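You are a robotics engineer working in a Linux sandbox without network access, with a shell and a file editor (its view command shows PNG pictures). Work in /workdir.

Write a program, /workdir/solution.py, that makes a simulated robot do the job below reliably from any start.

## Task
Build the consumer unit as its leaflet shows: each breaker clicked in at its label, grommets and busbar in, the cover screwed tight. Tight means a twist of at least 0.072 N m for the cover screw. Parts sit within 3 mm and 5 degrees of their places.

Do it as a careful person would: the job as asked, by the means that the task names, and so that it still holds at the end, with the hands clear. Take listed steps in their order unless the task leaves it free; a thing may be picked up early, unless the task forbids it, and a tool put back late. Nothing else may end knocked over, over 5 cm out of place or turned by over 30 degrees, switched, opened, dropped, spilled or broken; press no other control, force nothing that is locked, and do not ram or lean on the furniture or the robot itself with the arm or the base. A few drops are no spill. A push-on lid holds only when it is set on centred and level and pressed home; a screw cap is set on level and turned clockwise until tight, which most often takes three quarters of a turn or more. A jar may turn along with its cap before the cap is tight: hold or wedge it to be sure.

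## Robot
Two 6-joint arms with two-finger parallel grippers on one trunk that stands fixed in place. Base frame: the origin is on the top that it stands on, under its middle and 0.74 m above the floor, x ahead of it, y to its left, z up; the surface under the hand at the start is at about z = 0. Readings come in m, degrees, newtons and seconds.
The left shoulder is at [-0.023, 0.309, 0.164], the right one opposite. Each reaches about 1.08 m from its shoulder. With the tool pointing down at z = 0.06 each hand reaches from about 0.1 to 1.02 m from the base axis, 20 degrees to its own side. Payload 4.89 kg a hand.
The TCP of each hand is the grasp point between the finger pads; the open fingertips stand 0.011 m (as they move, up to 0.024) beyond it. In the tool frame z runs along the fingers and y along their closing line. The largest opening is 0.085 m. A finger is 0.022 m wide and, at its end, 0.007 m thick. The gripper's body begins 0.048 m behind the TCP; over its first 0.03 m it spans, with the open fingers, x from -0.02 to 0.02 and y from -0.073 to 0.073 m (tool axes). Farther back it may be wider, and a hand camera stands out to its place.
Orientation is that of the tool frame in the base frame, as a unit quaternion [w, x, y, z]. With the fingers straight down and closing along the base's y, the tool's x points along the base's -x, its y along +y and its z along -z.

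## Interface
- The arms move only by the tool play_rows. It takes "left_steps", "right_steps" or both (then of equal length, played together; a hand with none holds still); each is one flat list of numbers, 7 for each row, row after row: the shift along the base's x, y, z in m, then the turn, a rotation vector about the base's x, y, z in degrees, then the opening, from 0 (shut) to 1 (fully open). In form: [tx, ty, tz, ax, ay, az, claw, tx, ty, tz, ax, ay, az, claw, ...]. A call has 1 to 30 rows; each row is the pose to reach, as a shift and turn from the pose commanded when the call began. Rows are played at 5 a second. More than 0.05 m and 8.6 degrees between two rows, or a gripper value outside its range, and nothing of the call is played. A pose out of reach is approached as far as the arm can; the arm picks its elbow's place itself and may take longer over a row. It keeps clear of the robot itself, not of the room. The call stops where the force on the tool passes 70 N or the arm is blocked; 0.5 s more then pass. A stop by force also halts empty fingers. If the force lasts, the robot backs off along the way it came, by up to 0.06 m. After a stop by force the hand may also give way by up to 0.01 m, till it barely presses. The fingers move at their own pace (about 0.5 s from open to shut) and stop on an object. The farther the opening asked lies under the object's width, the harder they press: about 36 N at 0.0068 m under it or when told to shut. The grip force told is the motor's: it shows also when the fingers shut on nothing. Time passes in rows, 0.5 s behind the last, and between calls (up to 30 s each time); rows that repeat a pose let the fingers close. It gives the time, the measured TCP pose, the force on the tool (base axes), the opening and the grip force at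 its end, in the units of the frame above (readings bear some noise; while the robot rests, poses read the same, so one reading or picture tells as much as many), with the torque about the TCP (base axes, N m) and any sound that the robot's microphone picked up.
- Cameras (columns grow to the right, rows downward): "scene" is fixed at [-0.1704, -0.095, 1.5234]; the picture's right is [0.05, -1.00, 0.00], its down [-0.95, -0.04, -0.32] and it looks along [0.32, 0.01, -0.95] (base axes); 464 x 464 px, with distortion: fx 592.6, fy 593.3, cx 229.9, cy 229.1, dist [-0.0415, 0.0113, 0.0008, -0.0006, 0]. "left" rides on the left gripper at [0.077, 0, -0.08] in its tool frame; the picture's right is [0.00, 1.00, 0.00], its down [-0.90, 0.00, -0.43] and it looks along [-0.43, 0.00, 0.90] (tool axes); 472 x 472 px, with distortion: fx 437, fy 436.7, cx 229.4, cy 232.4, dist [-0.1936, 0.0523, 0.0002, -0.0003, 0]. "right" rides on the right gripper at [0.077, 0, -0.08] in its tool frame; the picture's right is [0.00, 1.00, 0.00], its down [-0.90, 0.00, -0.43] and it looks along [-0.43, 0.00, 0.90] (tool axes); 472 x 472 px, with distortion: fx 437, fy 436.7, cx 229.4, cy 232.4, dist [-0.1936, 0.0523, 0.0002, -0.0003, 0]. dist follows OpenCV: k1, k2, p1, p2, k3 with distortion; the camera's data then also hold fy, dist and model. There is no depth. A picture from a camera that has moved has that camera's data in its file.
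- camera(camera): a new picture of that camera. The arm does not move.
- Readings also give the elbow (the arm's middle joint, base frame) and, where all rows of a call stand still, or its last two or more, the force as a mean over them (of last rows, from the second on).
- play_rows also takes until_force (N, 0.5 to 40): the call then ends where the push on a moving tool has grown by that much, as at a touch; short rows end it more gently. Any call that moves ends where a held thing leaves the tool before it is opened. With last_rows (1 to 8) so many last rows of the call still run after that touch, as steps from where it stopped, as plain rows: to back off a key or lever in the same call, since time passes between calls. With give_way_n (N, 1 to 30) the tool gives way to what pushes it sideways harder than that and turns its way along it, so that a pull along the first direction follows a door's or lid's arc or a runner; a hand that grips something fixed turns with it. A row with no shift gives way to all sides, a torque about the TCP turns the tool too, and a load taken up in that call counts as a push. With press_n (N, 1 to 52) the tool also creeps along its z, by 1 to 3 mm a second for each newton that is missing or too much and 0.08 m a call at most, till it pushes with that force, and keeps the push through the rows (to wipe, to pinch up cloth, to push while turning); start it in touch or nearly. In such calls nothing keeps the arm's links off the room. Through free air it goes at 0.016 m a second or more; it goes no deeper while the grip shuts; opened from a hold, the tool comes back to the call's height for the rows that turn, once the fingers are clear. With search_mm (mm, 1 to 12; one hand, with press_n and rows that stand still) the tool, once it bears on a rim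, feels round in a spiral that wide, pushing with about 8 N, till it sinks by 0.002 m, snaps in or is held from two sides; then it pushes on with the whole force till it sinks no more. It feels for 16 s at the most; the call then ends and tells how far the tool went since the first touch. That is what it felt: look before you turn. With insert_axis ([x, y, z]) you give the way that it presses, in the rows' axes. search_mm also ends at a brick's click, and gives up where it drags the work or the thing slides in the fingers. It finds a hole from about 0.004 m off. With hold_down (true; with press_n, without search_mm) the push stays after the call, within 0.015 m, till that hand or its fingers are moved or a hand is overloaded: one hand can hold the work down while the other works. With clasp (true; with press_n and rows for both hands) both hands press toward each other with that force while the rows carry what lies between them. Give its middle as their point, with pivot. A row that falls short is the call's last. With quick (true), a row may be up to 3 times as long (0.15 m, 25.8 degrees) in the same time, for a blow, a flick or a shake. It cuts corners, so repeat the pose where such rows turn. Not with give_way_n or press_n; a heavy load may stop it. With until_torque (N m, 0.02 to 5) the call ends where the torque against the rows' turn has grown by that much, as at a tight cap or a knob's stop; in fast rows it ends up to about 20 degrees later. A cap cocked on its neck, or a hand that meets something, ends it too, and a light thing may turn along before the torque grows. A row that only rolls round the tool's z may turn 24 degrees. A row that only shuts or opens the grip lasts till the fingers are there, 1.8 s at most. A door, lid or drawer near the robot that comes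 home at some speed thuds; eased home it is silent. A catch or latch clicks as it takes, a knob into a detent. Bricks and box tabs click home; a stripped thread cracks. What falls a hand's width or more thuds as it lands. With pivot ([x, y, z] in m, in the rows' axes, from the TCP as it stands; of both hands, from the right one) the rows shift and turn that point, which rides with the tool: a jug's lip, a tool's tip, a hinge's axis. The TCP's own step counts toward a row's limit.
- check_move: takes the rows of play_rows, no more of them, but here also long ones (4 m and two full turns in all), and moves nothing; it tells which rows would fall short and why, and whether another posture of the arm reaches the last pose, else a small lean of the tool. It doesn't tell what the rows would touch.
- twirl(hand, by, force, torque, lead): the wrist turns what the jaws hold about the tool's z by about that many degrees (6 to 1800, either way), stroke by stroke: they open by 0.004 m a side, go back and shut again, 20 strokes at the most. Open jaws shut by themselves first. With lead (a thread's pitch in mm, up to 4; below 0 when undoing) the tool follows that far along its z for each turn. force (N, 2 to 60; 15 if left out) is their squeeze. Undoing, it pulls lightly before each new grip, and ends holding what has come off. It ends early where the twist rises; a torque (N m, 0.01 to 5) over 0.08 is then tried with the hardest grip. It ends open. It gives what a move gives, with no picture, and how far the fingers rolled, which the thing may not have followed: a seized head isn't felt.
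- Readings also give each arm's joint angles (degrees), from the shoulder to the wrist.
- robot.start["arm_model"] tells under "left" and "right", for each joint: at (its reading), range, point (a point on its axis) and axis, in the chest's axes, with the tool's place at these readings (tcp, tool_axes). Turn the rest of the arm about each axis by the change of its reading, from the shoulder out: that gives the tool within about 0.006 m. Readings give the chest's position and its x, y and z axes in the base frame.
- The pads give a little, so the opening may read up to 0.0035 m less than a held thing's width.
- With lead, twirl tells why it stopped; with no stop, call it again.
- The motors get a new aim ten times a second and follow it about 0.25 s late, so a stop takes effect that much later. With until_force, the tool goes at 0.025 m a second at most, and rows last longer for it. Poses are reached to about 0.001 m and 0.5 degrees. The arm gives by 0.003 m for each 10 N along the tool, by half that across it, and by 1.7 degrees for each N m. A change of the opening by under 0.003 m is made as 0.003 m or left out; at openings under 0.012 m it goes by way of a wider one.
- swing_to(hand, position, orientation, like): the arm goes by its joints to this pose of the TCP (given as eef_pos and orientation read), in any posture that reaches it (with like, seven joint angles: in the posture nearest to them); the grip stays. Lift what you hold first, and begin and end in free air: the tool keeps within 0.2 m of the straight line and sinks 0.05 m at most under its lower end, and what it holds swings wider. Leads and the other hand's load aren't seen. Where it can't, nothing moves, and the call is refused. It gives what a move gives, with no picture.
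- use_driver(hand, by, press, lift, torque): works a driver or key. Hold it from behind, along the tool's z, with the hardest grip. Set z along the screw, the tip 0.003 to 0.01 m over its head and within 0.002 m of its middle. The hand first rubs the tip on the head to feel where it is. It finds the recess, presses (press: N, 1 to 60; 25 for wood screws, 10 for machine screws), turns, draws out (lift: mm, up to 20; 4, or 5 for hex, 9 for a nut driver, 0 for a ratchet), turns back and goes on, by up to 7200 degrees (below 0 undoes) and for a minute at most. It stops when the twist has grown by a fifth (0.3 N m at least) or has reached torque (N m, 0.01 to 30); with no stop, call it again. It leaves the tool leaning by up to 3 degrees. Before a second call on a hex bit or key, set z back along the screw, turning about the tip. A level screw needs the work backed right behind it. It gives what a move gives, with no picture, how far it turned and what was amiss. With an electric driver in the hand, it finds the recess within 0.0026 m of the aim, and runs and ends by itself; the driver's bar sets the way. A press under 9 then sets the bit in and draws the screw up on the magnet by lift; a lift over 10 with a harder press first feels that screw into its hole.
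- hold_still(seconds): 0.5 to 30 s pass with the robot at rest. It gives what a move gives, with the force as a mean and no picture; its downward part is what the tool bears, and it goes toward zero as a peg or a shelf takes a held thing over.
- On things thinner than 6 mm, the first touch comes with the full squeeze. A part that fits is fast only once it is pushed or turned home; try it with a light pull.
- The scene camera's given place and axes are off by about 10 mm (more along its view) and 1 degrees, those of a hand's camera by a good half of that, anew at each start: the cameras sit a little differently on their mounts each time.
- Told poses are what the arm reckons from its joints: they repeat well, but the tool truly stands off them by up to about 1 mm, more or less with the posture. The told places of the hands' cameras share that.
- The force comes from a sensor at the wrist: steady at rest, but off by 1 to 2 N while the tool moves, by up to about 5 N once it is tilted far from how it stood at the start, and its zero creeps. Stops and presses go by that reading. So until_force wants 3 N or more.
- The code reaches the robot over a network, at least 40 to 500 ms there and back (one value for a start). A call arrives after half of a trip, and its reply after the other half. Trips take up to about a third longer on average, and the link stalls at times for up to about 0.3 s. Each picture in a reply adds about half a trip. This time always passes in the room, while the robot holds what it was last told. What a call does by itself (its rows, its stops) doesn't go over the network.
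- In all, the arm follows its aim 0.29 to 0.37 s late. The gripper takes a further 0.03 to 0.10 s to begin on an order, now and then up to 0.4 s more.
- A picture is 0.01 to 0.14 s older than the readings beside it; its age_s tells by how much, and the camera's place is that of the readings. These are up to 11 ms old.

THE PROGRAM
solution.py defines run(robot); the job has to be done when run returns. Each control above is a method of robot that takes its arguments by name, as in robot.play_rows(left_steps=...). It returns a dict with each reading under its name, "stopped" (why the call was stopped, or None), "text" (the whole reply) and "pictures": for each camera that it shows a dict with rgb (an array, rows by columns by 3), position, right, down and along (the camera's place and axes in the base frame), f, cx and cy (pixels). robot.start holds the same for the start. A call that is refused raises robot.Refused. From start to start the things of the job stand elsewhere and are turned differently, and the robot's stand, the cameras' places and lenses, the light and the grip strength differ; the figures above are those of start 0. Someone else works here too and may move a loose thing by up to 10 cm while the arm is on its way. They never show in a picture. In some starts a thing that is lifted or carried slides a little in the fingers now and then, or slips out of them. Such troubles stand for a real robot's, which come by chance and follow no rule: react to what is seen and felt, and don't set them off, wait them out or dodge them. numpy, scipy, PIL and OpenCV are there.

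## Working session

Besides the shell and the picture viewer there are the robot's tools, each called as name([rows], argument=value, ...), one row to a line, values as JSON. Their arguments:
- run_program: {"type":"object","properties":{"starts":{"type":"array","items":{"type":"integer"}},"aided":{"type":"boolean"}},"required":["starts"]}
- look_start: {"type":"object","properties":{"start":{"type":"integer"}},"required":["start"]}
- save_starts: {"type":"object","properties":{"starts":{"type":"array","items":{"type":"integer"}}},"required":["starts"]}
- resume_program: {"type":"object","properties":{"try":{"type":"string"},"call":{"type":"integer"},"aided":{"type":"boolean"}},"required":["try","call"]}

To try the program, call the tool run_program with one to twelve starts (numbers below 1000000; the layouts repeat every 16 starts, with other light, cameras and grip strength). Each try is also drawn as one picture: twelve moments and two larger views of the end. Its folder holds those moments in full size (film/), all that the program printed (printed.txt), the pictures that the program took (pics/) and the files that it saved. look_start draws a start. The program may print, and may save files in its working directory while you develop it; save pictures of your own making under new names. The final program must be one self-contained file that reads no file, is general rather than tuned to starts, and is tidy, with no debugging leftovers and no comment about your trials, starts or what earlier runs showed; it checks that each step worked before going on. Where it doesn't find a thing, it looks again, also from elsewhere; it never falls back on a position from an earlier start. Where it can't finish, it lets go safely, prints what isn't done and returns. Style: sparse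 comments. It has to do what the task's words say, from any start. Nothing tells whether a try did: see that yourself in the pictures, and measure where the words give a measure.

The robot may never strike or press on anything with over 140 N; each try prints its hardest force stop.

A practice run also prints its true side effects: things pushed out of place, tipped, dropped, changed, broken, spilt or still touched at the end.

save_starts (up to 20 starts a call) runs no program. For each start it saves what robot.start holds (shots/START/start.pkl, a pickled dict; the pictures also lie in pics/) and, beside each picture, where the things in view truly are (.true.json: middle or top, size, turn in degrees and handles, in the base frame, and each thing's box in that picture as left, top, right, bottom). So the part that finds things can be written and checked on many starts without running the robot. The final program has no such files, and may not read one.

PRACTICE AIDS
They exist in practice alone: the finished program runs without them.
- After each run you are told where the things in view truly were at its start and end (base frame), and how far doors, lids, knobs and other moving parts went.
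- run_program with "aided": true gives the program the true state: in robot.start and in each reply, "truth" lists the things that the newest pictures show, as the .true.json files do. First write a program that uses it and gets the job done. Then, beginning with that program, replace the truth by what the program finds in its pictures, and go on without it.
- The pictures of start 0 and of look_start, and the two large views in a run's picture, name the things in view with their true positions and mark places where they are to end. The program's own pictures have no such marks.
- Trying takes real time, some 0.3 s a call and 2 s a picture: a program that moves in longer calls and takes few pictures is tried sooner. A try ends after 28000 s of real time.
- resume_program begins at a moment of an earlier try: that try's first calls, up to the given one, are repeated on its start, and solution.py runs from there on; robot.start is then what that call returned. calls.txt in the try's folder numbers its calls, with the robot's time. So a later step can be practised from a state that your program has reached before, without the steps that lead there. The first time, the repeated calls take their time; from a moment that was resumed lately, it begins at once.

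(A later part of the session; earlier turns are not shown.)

```bash
cd /workdir && wc -l src/*.py dev/*.py && cat src/a_geom.py src/b_shapes.py
```

```text
  159 src/a_geom.py
  165 src/b_shapes.py
  195 src/c_view.py
  172 src/d_room.py
  179 src/e_find.py
  126 src/f_arm.py
   50 src/g_bench.py
   34 dev/cal0.py
   38 dev/e1.py
    7 dev/e2.py
   35 dev/fake.py
   23 dev/fitself.py
   20 dev/lib.py
   19 dev/m2.py
   21 dev/m3.py
   49 dev/measure.py
   60 dev/models_p.py
   16 dev/mont.py
   41 dev/rec.py
   36 dev/replay.py
    9 dev/show.py
   10 dev/t_cal.py
   25 dev/t_det.py
   18 dev/t_det2.py
   18 dev/t_sweep.py
    6 dev/t_v.py
   15 dev/tab.py
   37 dev/vis0.py
   47 dev/x0.py
 1630 total
import itertools
import math

import cv2
import numpy as np
from scipy import ndimage
from scipy.spatial.transform import Rotation

MM = 0.001
X, Y, Z = np.eye(3)
DOWN = np.diag([-1.0, 1.0, -1.0])
HANDS = ("left", "right")


# ---------------------------------------------------------------- geometry

def rx(deg):
    c, s = math.cos(math.radians(deg)), math.sin(math.radians(deg))
    return np.array([[1, 0, 0], [0, c, -s], [0, s, c]])


def ry(deg):
    c, s = math.cos(math.radians(deg)), math.sin(math.radians(deg))
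    return np.array([[c, 0, s], [0, 1, 0], [-s, 0, c]])


def rz(deg):
    c, s = math.cos(math.radians(deg)), math.sin(math.radians(deg))
    return np.array([[c, -s, 0], [s, c, 0], [0, 0, 1]])


def pose(p=(0, 0, 0), R=None):
    T = np.eye(4)
    T[:3, 3] = p
    if R is not None:
        T[:3, :3] = R
    return T


def shift(x=0.0, y=0.0, z=0.0):
    return pose((x, y, z))


def turn(R):
    return pose(R=R)


def inv(T):
    return pose(-T[:3, :3].T @ T[:3, 3], T[:3, :3].T)


def carry(T, points):
    return np.asarray(points) @ T[:3, :3].T + T[:3, 3]


def from_rotvec(v):
    return cv2.Rodrigues(np.asarray(v, float))[0]


def rotvec(R):
    return Rotation.from_matrix(R).as_rotvec()


def apart(A, B):
    """Distance (m) and angle (degrees) between two poses."""
    cos = (np.trace(A[:3, :3].T @ B[:3, :3]) - 1) / 2
    return float(np.linalg.norm(A[:3, 3] - B[:3, 3])), math.degrees(math.acos(min(1, max(-1, cos))))


def blend(A, B, t):
    v = rotvec(B[:3, :3] @ A[:3, :3].T)
    return pose(A[:3, 3] + t * (B[:3, 3] - A[:3, 3]), from_rotvec(t * v) @ A[:3, :3])


def line(A, B, step=0.02, angle=6.0):
    d, a = apart(A, B)
    n = max(1, math.ceil(max(d / step, a / angle)))
    return [blend(A, B, (k + 1) / n) for k in range(n)]


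def unit(v):
    v = np.asarray(v, float)
    return v / np.maximum(np.linalg.norm(v, axis=-1, keepdims=True), 1e-12)


def wrap(deg):
    return (deg + 180) % 360 - 180


def heading(v):
    return math.degrees(math.atan2(v[1], v[0]))


def aiming(z, y):
    """The rotation with this z axis and, as nearly as may be, this y axis."""
    z = unit(z)
    x = unit(np.cross(y, z))
    return np.c_[x, np.cross(z, x), z]


# ---------------------------------------------------------------- the arms

UPPER, FORE, SIDE, WRIST, HAND, SHOULDER_Z = 0.425, 0.392, 0.134, 0.1, 0.242, 0.164
FULL_GAP = 0.085


def tip_reach(gap):
    """How far the fingertips stand beyond the TCP at this opening."""
    return math.sqrt(0.0567 ** 2 - (gap / 2 - 0.0055) ** 2) - 0.032


class Chain:
    """Kinematics of one arm; the right one is the left one mirrored."""

    def __init__(self, model, chest):
        self.base = (np.array(model["point"][0]) + chest) * [1, 1, 0]
        self.mirror = np.diag([1.0, np.sign(self.base[1]), 1.0])
        self.limits = np.delete(np.array(model["range"]), 2, 0)

    def frames(self, q):
        R1 = rz(-q[0])
        side = -R1[:, 1]
        shoulder = SHOULDER_Z * Z
        elbow = shoulder + UPPER * R1 @ ry(q[1])[:, 2]
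        wrist = elbow + FORE * R1 @ ry(q[1] + q[2])[:, 2]
        Rw = R1 @ ry(q[1] + q[2] - q[3])
        R = Rw @ rx(q[4] - 90) @ rz(q[5]) @ DOWN
        tcp = wrist + SIDE * side + WRIST * Rw[:, 0] + HAND * R[:, 2]
        M = self.mirror
        T = pose(M @ tcp + self.base, M @ R @ M)
        return T, M @ side, M @ shoulder + self.base, M @ elbow + self.base, M @ wrist + self.base, M @ Rw[:, 0]

    def fk(self, q):
        return self.frames(q)[0]

    def ik(self, T, flipped=False, margin=3.0):
        M = self.mirror
        R = M @ T[:3, :3] @ M
        w = M @ (T[:3, 3] - self.base) - HAND * R[:, 2]
        r = math.hypot(w[0], w[1])
        if r < SIDE + 0.004:
            return None
        q1 = wrap(-heading(w) - math.degrees(math.asin(SIDE / r)))
        Q = rz(q1) @ R @ DOWN
        lean = -math.degrees(math.asin(min(1, max(-1, Q[1, 2]))))
        pitch, roll = math.degrees(math.atan2(Q[0, 2], Q[2, 2])), math.degrees(math.atan2(Q[1, 0], Q[1, 1]))
        if flipped:
            lean, pitch, roll = 180 - lean, pitch + 180, roll + 180
        v = rz(q1) @ w - WRIST * ry(pitch)[:, 0] - SHOULDER_Z * Z
        cos = (v[0] ** 2 + v[2] ** 2 - UPPER ** 2 - FORE ** 2) / (2 * UPPER * FORE)
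        if abs(cos) >= 1:
            return None
        bend = math.acos(cos)
        q2 = math.degrees(math.atan2(v[0], v[2]) - math.atan2(FORE * math.sin(bend), UPPER + FORE * cos))
        q3 = math.degrees(bend)
        q = np.array([q1, wrap(q2), q3, wrap(q2 + q3 - pitch - 103) + 103, wrap(lean + 90), wrap(roll)])
        if (q < self.limits[:, 0] + margin).any() or (q > self.limits[:, 1] - margin).any():
            return None
        return q


# ---------------------------------------------------------------- shapes (sizes in mm)

PAINT = {
    "white": (225, 222, 215), "black": (45, 45, 45), "grey": (105, 105, 108), "steel": (150, 148, 145),
    "wood": (205, 165, 110), "copper": (175, 105, 55), "red": (190, 35, 35), "orange": (225, 105, 35),
    "yellow": (230, 185, 40), "green": (35, 140, 65), "blue": (40, 85, 175), "purple": (110, 65, 160),
}


def box(paint, x, y, z, rounded=False, solid=True):
    """A block or an upright cylinder; a side is a (low, high) pair or a half width."""
    ends = np.array([sorted(s) if isinstance(s, tuple) else (-s, s) for s in (x, y, z)], float) * MM
    return ends[:, 0], ends[:, 1], paint, rounded, solid


def rod(paint, x, y, r, z, solid=True):
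    return box(paint, (x - r, x + r), (y - r, y + r), z, True, solid)


def patch(paint, x, y, z):
    return box(paint, x, y, (z - 0.4, z + 0.02), solid=False)


def spot(paint, x, y, r, z):
    return rod(paint, x, y, r, (z - 0.4, z + 0.02), solid=False)


class Shape:
    def __init__(self, pieces, step=3.0):
        self.lo, self.hi = np.array([p[0] for p in pieces]), np.array([p[1] for p in pieces])
        self.colour = np.array([PAINT[p[2]] for p in pieces], float)
        self.paint = np.array([list(PAINT).index(p[2]) for p in pieces])
        self.round = np.array([p[3] for p in pieces])
        self.solid = np.array([p[4] for p in pieces])
        self.mid, self.half = (self.lo + self.hi) / 2, (self.hi - self.lo) / 2
        self.bounds = np.array([self.lo.min(0), self.hi.max(0)])
        self.centre = self.bounds.mean(0)
        self.corners = np.array([c for k in np.flatnonzero(self.solid)
                                 for c in itertools.product(*zip(self.lo[k], self.hi[k]))])
        self.step = step * MM
        self.points, self.tangents = self.trace_edges()

    def paint_at(self, points):
        d = np.abs(points[:, None] - self.mid)
        in_circle = np.hypot(d[..., 0], d[..., 1]) < self.half[:, 0]
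        inside = (d < self.half).all(-1) & (in_circle | ~self.round)
        last = len(self.lo) - 1 - inside[:, ::-1].argmax(1)
        return np.where(inside.any(1), self.paint[last], -1)

    def trace_edges(self):
        """Points on the creases and paint borders, with their directions."""
        rows = []
        for mid, half, rounded in zip(self.mid, self.half, self.round):
            if rounded:
                for a in np.linspace(0, 360, max(10, int(9 * half[0] / self.step)), endpoint=False):
                    R = rz(a)
                    rows += [(mid + half[0] * R[:, 0] + s * half[2] * Z, R[:, 1], R[:, 0], Z) for s in (-1, 1)]
                continue
            for t, u, v in ((X, Y, Z), (Y, Z, X), (Z, X, Y)):
                length = 2 * half @ t
                n = max(1, round(length / self.step)) if length > 1.5 * MM else 0
                rows += [(mid + ((k + 0.5) / n - 0.5) * length * t + (a * u + b * v) * half, t, u, v)
                         for k in range(n) for a in (-1, 1) for b in (-1, 1)]
        P, T, U, V = np.array(rows).transpose(1, 0, 2)
        around = np.array([self.paint_at(P + 0.15 * MM * (a * U + b * V))
                           for a, b in ((1, 1), (1, -1), (-1, -1), (-1, 1))])
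        filled = (around >= 0).sum(0)
        top = np.sort(around, 0)
        real = (filled % 2 == 1) | ((filled == 2) & (top[2] != top[3]))
        _, first = np.unique(np.round(np.c_[P / (0.2 * MM), np.abs(T)][real]), axis=0, return_index=True)
        return P[real][first], T[real][first]

    def outline(self, eye):
        """The edge points, and the sides of the cylinders as seen from eye."""
        P, T = [self.points], [self.tangents]
        for k in np.flatnonzero(self.round & (self.half[:, 2] > MM)):
            side = unit(np.cross(Z, eye - self.mid[k])) * self.half[k, 0]
            n = max(2, round(2 * self.half[k, 2] / self.step))
            axis = self.mid[k] + np.outer((2 * np.arange(n) + 1) / n - 1, Z * self.half[k, 2])
            P += [axis + side, axis - side]
            T += [np.tile(Z, (2 * n, 1))]
        return np.concatenate(P), np.concatenate(T)

    def cast(self, eye, rays):
        """For each ray: how far it gets (in ray lengths), the piece it meets and that face's axis."""
        rays = np.where(np.abs(rays) < 1e-9, 1e-9, rays)[:, None]
        a, b = (self.lo - eye) / rays, (self.hi - eye) / rays
        near, far = np.minimum(a, b), np.maximum(a, b)
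        if self.round.any():
            o, d = (eye - self.mid[self.round])[:, :2], rays[..., :2]
            dd, od = (d * d).sum(-1), (o * d).sum(-1)
            disc = od ** 2 - dd * ((o * o).sum(-1) - self.half[self.round, 0] ** 2)
            root = np.where(disc > 0, np.sqrt(np.abs(disc)), -dd)
            near[:, self.round, :2] = ((-od - root) / dd)[..., None]
            far[:, self.round, :2] = ((-od + root) / dd)[..., None]
        enter = near.max(-1)
        enter = np.where((enter < far.min(-1)) & (enter > 0), enter, np.inf)
        piece = enter.argmin(1)
        n = np.arange(len(piece))
        return enter[n, piece], np.where(np.isfinite(enter[n, piece]), piece, -1), near[n, piece].argmax(-1)


class Thing:
    def __init__(self, name, shape, T):
        self.name, self.shape, self.T = name, shape, T

    @property
    def middle(self):
        return carry(self.T, self.shape.centre)


# Each part's frame is the one it has in the finished unit: x along the rail, y to the far wall, z up.

def breaker_shape(ways, paint):
    w = 9 * ways - 0.25
    pieces = [box("white", w, 41, (4.5, 45.5)), box("white", w, 22.1, (45.5, 70.7))]
    pieces += [box("white", w, (s * 17.7, s * 41), (0, 4.5)) for s in (-1, 1)]
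    if paint:
        pieces += [patch(paint, w - 1.5, (-19, 1), 70.7), box(paint, w - 2.5, (-14.6, -8.2), (70.7, 80))]
        for x in (np.arange(ways) - (ways - 1) / 2) * 18:
            pieces += [spot("black", x, s * 29.3, 2.8, 45.8) for s in (-1, 1)]
            pieces += [patch("black", (x - 3.7, x + 3.7), (-36.7, -33.3), 45.5)]
    return Shape(pieces)


def base_shape():
    far = (72, 74.9)
    pieces = [box("wood", 135.8, 84.9, (0, 11.3)), box("white", 115.9, 74.9, (11.3, 14.2)),
              box("white", 115.9, (-74.9, -72), (14.2, 82)), box("white", 115.9, far, (14.2, 54)),
              box("steel", 90.3, 17.3, (14.2, 21.7))]
    for s in (-1, 1):
        pieces += [box("white", (s * 113, s * 115.9), 74.9, (14.2, 82)),
                   box("white", (s * 90.3, s * 115.9), 10, (14.2, 82)), spot("black", s * 104, 0, 2.5, 82),
                   box("white", (s * 14.1, s * 45.9), far, (54, 82)),
                   box("white", (s * 74.1, s * 115.9), far, (54, 82))]
    pieces += [patch("grey", (k * 25 - 6, k * 25 + 6), 2.5, 21.7) for k in range(-3, 4)]
    return Shape(pieces, 6)


def cover_shape():
    pieces = []
    for s in (-1, 1):
        pieces += [box("white", 115.9, (s * 23.3, s * 74.8), (0, 2.6)),
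                   box("white", (s * 90.7, s * 115.9), 23.3, (0, 2.6)),
                   box("white", 86.9, (s * 31.4, s * 42.5), (2.6, 17.8)), spot("black", s * 104, 0, 2.9, 2.6)]
    return Shape(pieces + [patch("yellow", (-52, 92), (-68.9, -49), 2.6)], 6)


BASE, COVER = base_shape(), cover_shape()
GROMMET = Shape([box("black", 13.7, 1.8, (3, 30.2))]
                + [box("black", 17, (s * 1.8, s * 4.5), (0, 30.2)) for s in (-1, 1)], 2)
BUSBAR = Shape([box("grey", 52.8, 4.4, (9.5, 13.9)), box("grey", 10.7, 4, (13.9, 26.6))]
               + [box("copper", (x - 3, x + 3), 1, (0, 9.5)) for x in range(-45, 46, 18)], 2.5)
SCREW = Shape([rod("steel", 0, 0, 4.45, (0, 3.2)), rod("steel", 0, 0, 2.4, (-14, 0))], 1.2)
RACK = Shape([box("wood", 170, 16, (0, 14)), patch("copper", (45.5, 154.5), 2.2, 14)]
             + [patch("copper", (x - 18, x + 18), 5, 14) for x in (-140, -80, -20)], 6)
HOLDER = Shape([box("wood", 39.8, 13.9, (0, 16))] + [spot("black", x, 0, 2.5, 16) for x in (-20, 20)], 4)
BLOCK = Shape([box("wood", 52.4, 35, (0, 69.9)), spot("black", 0, 0, 4, 69.9)], 5)
DRIVER = Shape([rod("steel", 0, 0, 3.2, (0, 90)), rod("black", 0, 0, 12, (90, 114)), box("red", 3.9, (-31, 20), (98.3, 106)),
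                box("black", 21.1, 12.8, (126, 191)), box("yellow", 19.8, 19.8, (114, 219.2)),
                patch("black", 5.1, 1, 219.2), patch("black", 1, 5.1, 219.2)], 3)
LEAFLET = Shape([box("white", 210.5, (0, 312), (-3, 0))], 10)
LEAFLET_BULK = Shape([box("white", 213, (-5, 318), (-190, 0))], 1000)
```

```bash
cd /workdir && cat src/c_view.py src/d_room.py
```

```text
# ---------------------------------------------------------------- pictures and pose fitting

class View:
    """One picture. mount is the correction of the told camera pose, shared by a hand's pictures."""

    def __init__(self, picture, mount, hides=()):
        self.rgb = cv2.GaussianBlur(np.asarray(picture["rgb"], np.float32), (0, 0), 0.6)
        self.f = np.array([picture["f"], picture.get("fy", picture["f"])])
        self.c = np.array([picture["cx"], picture["cy"]])
        self.dist = np.array(picture.get("dist", np.zeros(5)), float)
        u, _, vt = np.linalg.svd(np.c_[picture["right"], picture["down"], picture["along"]])
        self.told = pose(picture["position"], u @ vt)
        self.mount, self.hides = mount, list(hides)
        self.size = np.array(self.rgb.shape[1::-1])
        slopes = np.linalg.norm(self.rgb[:, 2:] - self.rgb[:, :-2], axis=2) / 2
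        self.grain = 0.4 + float(np.percentile(slopes, 35))

    @property
    def T(self):
        return self.told @ self.mount

    def project(self, points):
        T = self.T
        c = (points - T[:3, 3]) @ T[:3, :3]
        depth = np.maximum(c[..., 2], 1e-4)
        x, y = np.clip(c[..., 0] / depth, -1.1, 1.1), np.clip(c[..., 1] / depth, -1.1, 1.1)
        k1, k2, p1, p2, k3 = self.dist
        r = x * x + y * y
        s = 1 + r * (k1 + r * (k2 + r * k3))
        bent = np.stack([x * s + 2 * p1 * x * y + p2 * (r + 2 * x * x),
                         y * s + 2 * p2 * x * y + p1 * (r + 2 * y * y)], -1)
        return bent * self.f + self.c

    def rays(self, uv):
        flat = cv2.undistortPoints(((uv - self.c) / self.f).reshape(-1, 1, 2), np.eye(3), self.dist).reshape(-1, 2)
        return unit(np.c_[flat, np.ones(len(flat))]) @ self.T[:3, :3].T

    def sample(self, uv):
        uv = np.asarray(uv, np.float32).reshape(len(uv), -1, 2)
        return cv2.remap(self.rgb, uv, None, cv2.INTER_LINEAR, borderMode=cv2.BORDER_REPLICATE)

    def sees(self, points, others=(), border=4):
        uv = self.project(points)
        free = ((uv > border) & (uv < self.size - 1 - border)).all(1)
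        free[free] = in_sight(self.T[:3, 3], points[free], [*self.hides, *others])
        return free


def in_sight(eye, points, things):
    free = np.ones(len(points), bool)
    for thing in things:
        if not free.any():
            break
        back = inv(thing.T)
        source = carry(back, eye)
        rays = carry(back, points[free]) - source
        radius = np.linalg.norm(thing.shape.bounds[1] - thing.shape.centre)
        if np.linalg.norm(np.cross(unit(rays), thing.shape.centre - source), axis=1).min() < radius:
            free[free] = thing.shape.cast(source, rays)[0] > 1 - 0.5 * MM / np.linalg.norm(rays, axis=1)
    return free


class Edges:
    """The edges of a shape that a view should show, and the steps in the picture near them."""

    def __init__(self, shape, T, view, others=()):
        self.view = view
        eye = carry(inv(T), view.T[:3, 3])
        P, along = shape.outline(eye)
        keep = view.sees(carry(T, P), others)
        P, along = P[keep], along[keep]
        across = np.cross(unit(P - eye), along)
        far = np.linalg.norm(P - eye, axis=1)
        keep = (shape.cast(eye, P - eye)[0] > 1 - 0.4 * MM / far) & (np.linalg.norm(across, axis=1) > 0.25)
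        P, along = P[keep], along[keep]
        pixel = unit(across[keep]) * far[keep, None] / view.f[0]
        pieces, faces = [], []
        for offset in (-2.2, -0.6, 0.6, 2.2):
            _, piece, axis = shape.cast(eye, P + offset * pixel - eye)
            pieces.append(piece)
            faces.append(np.where(piece < 0, -1, 3 * shape.paint[piece] + axis))
        lone = (faces[0] == faces[1]) & (faces[2] == faces[3])
        change = (shape.colour[pieces[2]] - shape.colour[pieces[1]]) * ((pieces[1] >= 0) & (pieces[2] >= 0))[:, None]
        plain = faces[1] == faces[2]
        self.P, self.along, self.pixel = P[lone], along[lone], pixel[lone]
        self.change = (unit(change) * (np.linalg.norm(change, axis=1) > 150)[:, None])[lone]
        self.weight = np.where(plain, 0.4, 1.0)[lone]

    def __len__(self):
        return len(self.P)

    def search(self, T, reach):
        view, P = self.view, carry(T, self.P)
        self.uv = view.project(P)
        along = unit(view.project(carry(T, self.P + 0.2 * MM * self.along)) - self.uv)
        normal = np.c_[-along[:, 1], along[:, 0]]
        side = view.project(carry(T, self.P + self.pixel)) - self.uv
        self.normal = normal * np.where((normal * side).sum(1) < 0, -1, 1)[:, None]
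        s = np.arange(-reach - 1.25, reach + 1.3, 0.5)
        grid = self.uv[:, None] + s[:, None] * self.normal[:, None]
        profile = sum(view.sample(grid + k * along[:, None]) for k in (-1.2, 0, 1.2)) / 3
        slope = (profile[:, 3:] - profile[:, :-3]) / 1.5
        signed = np.maximum((slope * self.change[:, None]).sum(-1), 0)
        g = np.where(self.change.any(1)[:, None], signed, np.linalg.norm(slope, axis=-1))
        a, b, c = g[:, :-2], g[:, 1:-1], g[:, 2:]
        peak = (b >= a) & (b > c)
        self.at = s[2:-3] + 0.25 + 0.25 * (a - c) / np.where(peak, a - 2 * b + c, -np.inf)
        b = b * peak
        self.strength = b ** 2 / (b ** 2 + (2.5 * view.grain) ** 2 + 0.1 * b.max(1, keepdims=True) ** 2)
        return self

    def pin(self, T):
        """Keeps only the steps that lie on the edges in this pose."""
        self.search(T, 2)
        miss, good, _, _ = self.match(T, 1.6)
        self.at, self.strength = miss[:, None], (good / self.weight)[:, None]
        return self

    def match(self, T, width):
        """Misses in pixels, their weights, the points, and how the misses change as the points move."""
        P = carry(T, self.P)
        uv = self.view.project(P)
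        miss = self.at - ((uv - self.uv) * self.normal).sum(1)[:, None]
        good = self.strength / (1 + (miss / width) ** 2) ** 2
        n, best = np.arange(len(P)), good.argmax(1)
        slope = np.stack([((self.view.project(P + 1e-5 * e) - uv) * self.normal).sum(1) for e in (X, Y, Z)], 1)
        return miss[n, best], good[n, best] * self.weight, P, slope / 1e-5


def nudge(T, x, pivot, axes):
    R = from_rotvec(axes @ x[3:])
    return pose(pivot + R @ (T[:3, 3] - pivot) + axes @ x[:3], R @ T[:3, :3])


def twist_rows(P, slope, pivot, axes):
    return np.c_[slope @ axes, np.cross(P - pivot, slope) @ axes]


def spread(mm, deg):
    return np.r_[np.multiply(mm, MM), np.radians(deg)]


ON_TABLE = spread((20, 20, 1.0), (0.4, 0.4, 20))
EDGE_NOISE = 1.0


def fit(shape, T0, views, sigma=ON_TABLE, axes=np.eye(3), reaches=(6, 4, 2.5, 2), others=(), pivot=None):
    """The pose near T0 at which the shape's edges lie on the pictures', the share that do, and their count."""
    pivot = carry(T0, shape.centre) if pivot is None else pivot
    x, T, seen = np.zeros(6), T0, []
    for k, reach in enumerate(reaches):
        if k % 2 == 0:
            seen = [e for e in (Edges(shape, T, v, others) for v in views) if len(e)]
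        for e in seen:
            e.search(T, reach)
        for width in (0.8, 0.55, 0.4):
            H, b = np.diag(sigma ** -2.0), -x / sigma ** 2
            for e in seen:
                miss, w, P, slope = e.match(T, width * reach)
                J = twist_rows(P, slope, pivot + axes @ x[:3], axes)
                H += J.T @ (J * w[:, None]) / EDGE_NOISE ** 2
                b += J.T @ (miss * w) / EDGE_NOISE ** 2
            x = x + np.linalg.solve(H, b)
            T = nudge(T0, x, pivot, axes)
    count = sum(e.weight.sum() for e in seen)
    return T, sum(e.match(T, 1.6)[1].sum() for e in seen) / max(count, 1), count


def tones(shape, T, views, others=()):
    """The colour that each paint of the shape shows, and what lies around it, per picture."""
    found = []
    for view in views:
        uv = view.project(carry(T, shape.corners))
        low, high = np.maximum(uv.min(0) - 8, 2), np.minimum(uv.max(0) + 8, view.size - 3)
        if (high - low < 10).any():
            continue
        step = max(1, math.sqrt((high - low).prod() / 3000))
        uv = np.stack(np.meshgrid(*(np.arange(a, b, step) for a, b in zip(low, high))), -1).reshape(-1, 2)
        eye, rays = view.T[:3, 3], view.rays(uv)
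        depth, piece, _ = shape.cast(carry(inv(T), eye), rays @ T[:3, :3])
        depth = np.where(piece < 0, np.linalg.norm(carry(T, shape.centre) - eye), depth)
        clear = view.sees(eye + rays * depth[:, None], others)
        colours, paint = view.sample(uv)[:, 0], np.where(piece < 0, -1, shape.paint[piece])
        names = [*PAINT, "around"]
        found.append({names[k]: np.median(colours[clear & (paint == k)], 0) + 1
                      for k in set(paint) if (clear & (paint == k)).sum() * step ** 2 >= 25})
    return found


def contrast(seen, a, b):
    """The log ratio of two paints' colours; None where no picture shows both."""
    ratios = [np.log(t[a] / t[b]) for t in seen if a in t and b in t]
    return np.median(ratios, 0) if ratios else None


# ---------------------------------------------------------------- clearances

class Solids:
    """Posed blocks and cylinders, to measure distances to."""

    def __init__(self, things):
        rows = [(t.T[:3, :3], carry(t.T, t.shape.mid[k]), t.shape.half[k], t.shape.round[k])
                for t in things for k in np.flatnonzero(t.shape.solid)]
        R, mid, self.half, self.round = (np.array(c) for c in zip(*rows))
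        self.axes = np.concatenate(R, 1)
        self.offset = np.einsum("mij,mi->mj", R, mid).ravel()

    def gaps(self, balls):
        d = np.abs(balls[:, :3] @ self.axes - self.offset).reshape(len(balls), -1, 3)
        d[:, self.round, 0] = np.hypot(d[:, self.round, 0], d[:, self.round, 1])
        d[:, self.round, 1] = 0
        d -= self.half
        out = np.maximum(d, 0)
        return (np.sqrt((out * out).sum(-1)) + np.minimum(d.max(-1), 0)).min(1) - balls[:, 3]


def moved(T, balls):
    return np.c_[carry(T, balls[:, :3]), balls[:, 3]]


def hand_balls(gap):
    """Balls that fill the gripper in the tool frame; the bulky ones have some room to spare."""
    tip, g = tip_reach(gap) / MM, gap / 2 / MM
    balls = [(0, 0, -105, 42), (0, 0, -140, 45), (83, 0, -92, 23), (58, 0, -103, 12),
             (-43, 0, -81, 21), (-43, 0, -99, 21), (0, 0, -67, 22)]
    for s in (-1, 1):
        balls += [(x, s * (g + 3.6), tip - z, 3.6) for x in (-7.4, 0, 7.4) for z in (3.6, 11, 18, 26, 34)]
        balls += [(x, s * (g + y), tip, 0) for x in (-11, 11) for y in (0, 7.2)]
        balls += [(0, s * (g + 7), tip - z, 7.5) for z in (13, 22, 31)]
        balls += [(x, s * (g + y), tip - z, 10) for x in (-10, 10) for y, z in ((8, 49), (20, 48))]
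        balls += [(0, s * 24, -72, 23), (0, s * 56, -68, 18), (0, s * (36 + 0.6 * g), tip - 66, 17)]
    return np.array(balls) * MM


def part_balls(shape):
    """Small balls along the edges of a carried part."""
    P = shape.outline(shape.centre + X)[0]
    _, first = np.unique(np.round(P / 0.008), axis=0, return_index=True)
    P = np.r_[P[first], shape.corners] if not shape.round[shape.solid].any() else P[::2]
    return np.c_[P, np.zeros(len(P))]


def finger_shape(gap):
    tip, g = tip_reach(gap) / MM, gap / 2 / MM
    pieces = []
    for s in (-1, 1):
        pieces += [box("black", 11.8, (s * (g - 0.7), s * (g + 8.5)), (tip - 39, tip + 0.8)),
                   box("black", 9, (s * g, s * (g + 15)), (tip - 39, tip - 3)),
                   box("black", 20, (s * (g - 2), s * (g + 32)), (-70, tip - 34))]
    return Shape(pieces, 1000)


def tube(r, length):
    return Shape([rod("grey", 0, 0, r, (0, length))], 1000)


FOOT = Shape([rod("grey", 0, 0, 76, (0, 30)), rod("grey", 0, 0, 64, (0, 232))], 1000)
HOUSING, UPPER_TUBE, ELBOW, FORE_TUBE = tube(63, 150), tube(52, 425), tube(60, 270), tube(44, 392)
WRIST_TUBE, KNUCKLE = tube(42, 250), tube(42, 160)
GRIPPER = Shape([rod("grey", 0, 0, 42, (-300, -78)), box("grey", 21, 74, (-90, 25)),
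                 box("grey", (-57, 102), 20, (-112, -70))], 1000)
MAST = [Thing("mast", Shape([rod("grey", 0, 0, 48, (0, 80)), box("grey", (-100, 68), 28, (80, 104))], 1000), pose()),
        Thing("mast", tube(18, 1100), pose((0, 0, 0.1), ry(-14)))]
SELF_MARGIN = 0.016


def arm_things(chain, q):
    """The links, from the base to the hand."""
    T, side, shoulder, elbow, wrist, out = chain.frames(q)
    across = aiming(side, Z)
    links = [(FOOT, pose(chain.base)), (HOUSING, pose(shoulder + 0.062 * side, across)),
             (UPPER_TUBE, pose(shoulder + 0.138 * side, aiming(elbow - shoulder, side))),
             (FORE_TUBE, pose(elbow + 0.007 * side, aiming(wrist - elbow, side))),
             (ELBOW, pose(elbow - 0.058 * side, across)), (WRIST_TUBE, pose(wrist - 0.06 * side, across)),
             (KNUCKLE, pose(wrist + SIDE * side - 0.055 * out, aiming(out, side))), (GRIPPER, T)]
    return [Thing("arm", shape, place) for shape, place in links]


def arm_balls(chain, q):
    """The tool pose, and balls along the upper arm, the forearm and the wrist."""
    T, side, shoulder, elbow, wrist, out = chain.frames(q)
    knuckle, top = wrist + SIDE * side, T[:3, 3] - HAND * T[:3, 2]

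    def row(a, b, n, r):
        return np.c_[a + np.linspace(0, 1, n)[:, None] * (b - a), np.full(n, r)]

    upper = [row(shoulder + 0.1 * side, shoulder + 0.175 * side, 3, 0.066),
             row(shoulder + 0.138 * side, elbow + 0.138 * side, 8, 0.06), row(elbow - 0.02 * side, elbow + 0.17 * side, 4, 0.07)]
    fore = row(elbow, wrist, 9, 0.052)
    joints = [row(wrist - 0.025 * side, knuckle, 5, 0.05), row(knuckle - 0.025 * out, top, 4, 0.05),
              row(top - 0.025 * T[:3, 2], top + 0.07 * T[:3, 2], 4, 0.05)]
    return T, np.concatenate(upper), fore, np.concatenate(joints)


class Space:
    """Tells how clear of the room and of the robot a posture of one arm is."""

    def __init__(self, chain, things, other_arm, gap, load=None, floor=0.0):
        self.chain, self.floor = chain, floor
        self.room, self.robot = Solids(things), Solids(other_arm + MAST)
        self.hand = hand_balls(gap) if load is None else np.r_[hand_balls(gap), load]

    def of_hand(self, T):
        return self.room.gaps(moved(T, self.hand)).min()

    def gaps(self, q):
        """To the room, to the robot itself, and down to the floor level."""
        T, upper, fore, wrist = arm_balls(self.chain, q)
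        hand, own = moved(T, self.hand), arm_things(self.chain, q)
        balls = np.r_[hand, wrist, fore, upper]
        bulk = np.where(balls[:, 3] > 0.015, 0.007, 0)
        n, m = len(hand) + len(wrist), len(balls) - len(upper)
        robot = min((self.robot.gaps(balls) + bulk).min(), (Solids(own[:3]).gaps(balls[:n]) + bulk[:n]).min(),
                    Solids(own[3:4]).gaps(hand).min() + 0.007)
        return np.array([self.room.gaps(balls).min(), robot - SELF_MARGIN,
                         (balls[:m, 2] - balls[:m, 3]).min() - self.floor])


LEVERS = np.radians([0.6, 0.6, 0.5, 0.3, 0.27, 0.12])
WAY_MARGINS = np.array([0.018, 0.008, 0.0])


def effort(a, b):
    """Roughly how far the hand goes between two postures."""
    return np.linalg.norm((a - b) * LEVERS, axis=-1)


def route(space, start, goal, rounds=500):
    """Postures that lead from start to goal; near its ends the way may be as tight as they are."""
    ends = [(q, np.minimum(space.gaps(q) - 0.001, WAY_MARGINS)) for q in (start, goal)]

    def fits(q):
        need = np.min([WAY_MARGINS] + [gaps for end, gaps in ends if effort(q, end) < 0.15], 0)
        return (space.gaps(q) >= need).all()

    def free(a, b):
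        n = math.ceil(effort(a, b) / 0.02)
        return all(fits(a + (b - a) * k / n) for k in sorted(range(1, n + 1), key=lambda k: -(k & -k)))

    def shorten(way):
        if len(way) < 3:
            return way
        far = next(k for k in range(len(way) - 1, 0, -1) if k == 1 or free(way[0], way[k]))
        return way[:1] + shorten(way[far:])

    if free(start, goal):
        return [start, goal]
    for rise in (0.04, 0.1, 0.2):
        way = [start, *(space.chain.ik(shift(z=rise) @ space.chain.fk(q)) for q in (start, goal)), goal]
        if all(q is not None for q in way) and all(free(a, b) for a, b in zip(way, way[1:])):
            return shorten(way)
    rng, trees = np.random.default_rng(1), [[[start]], [[goal]]]
    for k in range(rounds):
        aim = start + rng.random(6) * (goal - start) + rng.normal(size=6) * (15 + k / 8) * [1, 0.6, 0.8, 0.8, 0.6, 1.5]
        aim = np.clip(aim, space.chain.limits[:, 0] + 5, space.chain.limits[:, 1] - 5)
        aim[4] = np.clip(aim[4], 8, 165)
        for side, longest in ((k % 2, 0.25), (1 - k % 2, np.inf)):
            branch = min(trees[side], key=lambda way: effort(way[-1], aim))
            aim = branch[-1] + (aim - branch[-1]) * min(1, longest / max(effort(branch[-1], aim), 1e-9))
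            if not free(branch[-1], aim):
                break
            trees[side].append(branch + [aim])
        else:
            return shorten(trees[0][-1] + trees[1][-1][-2::-1])
    return None
```

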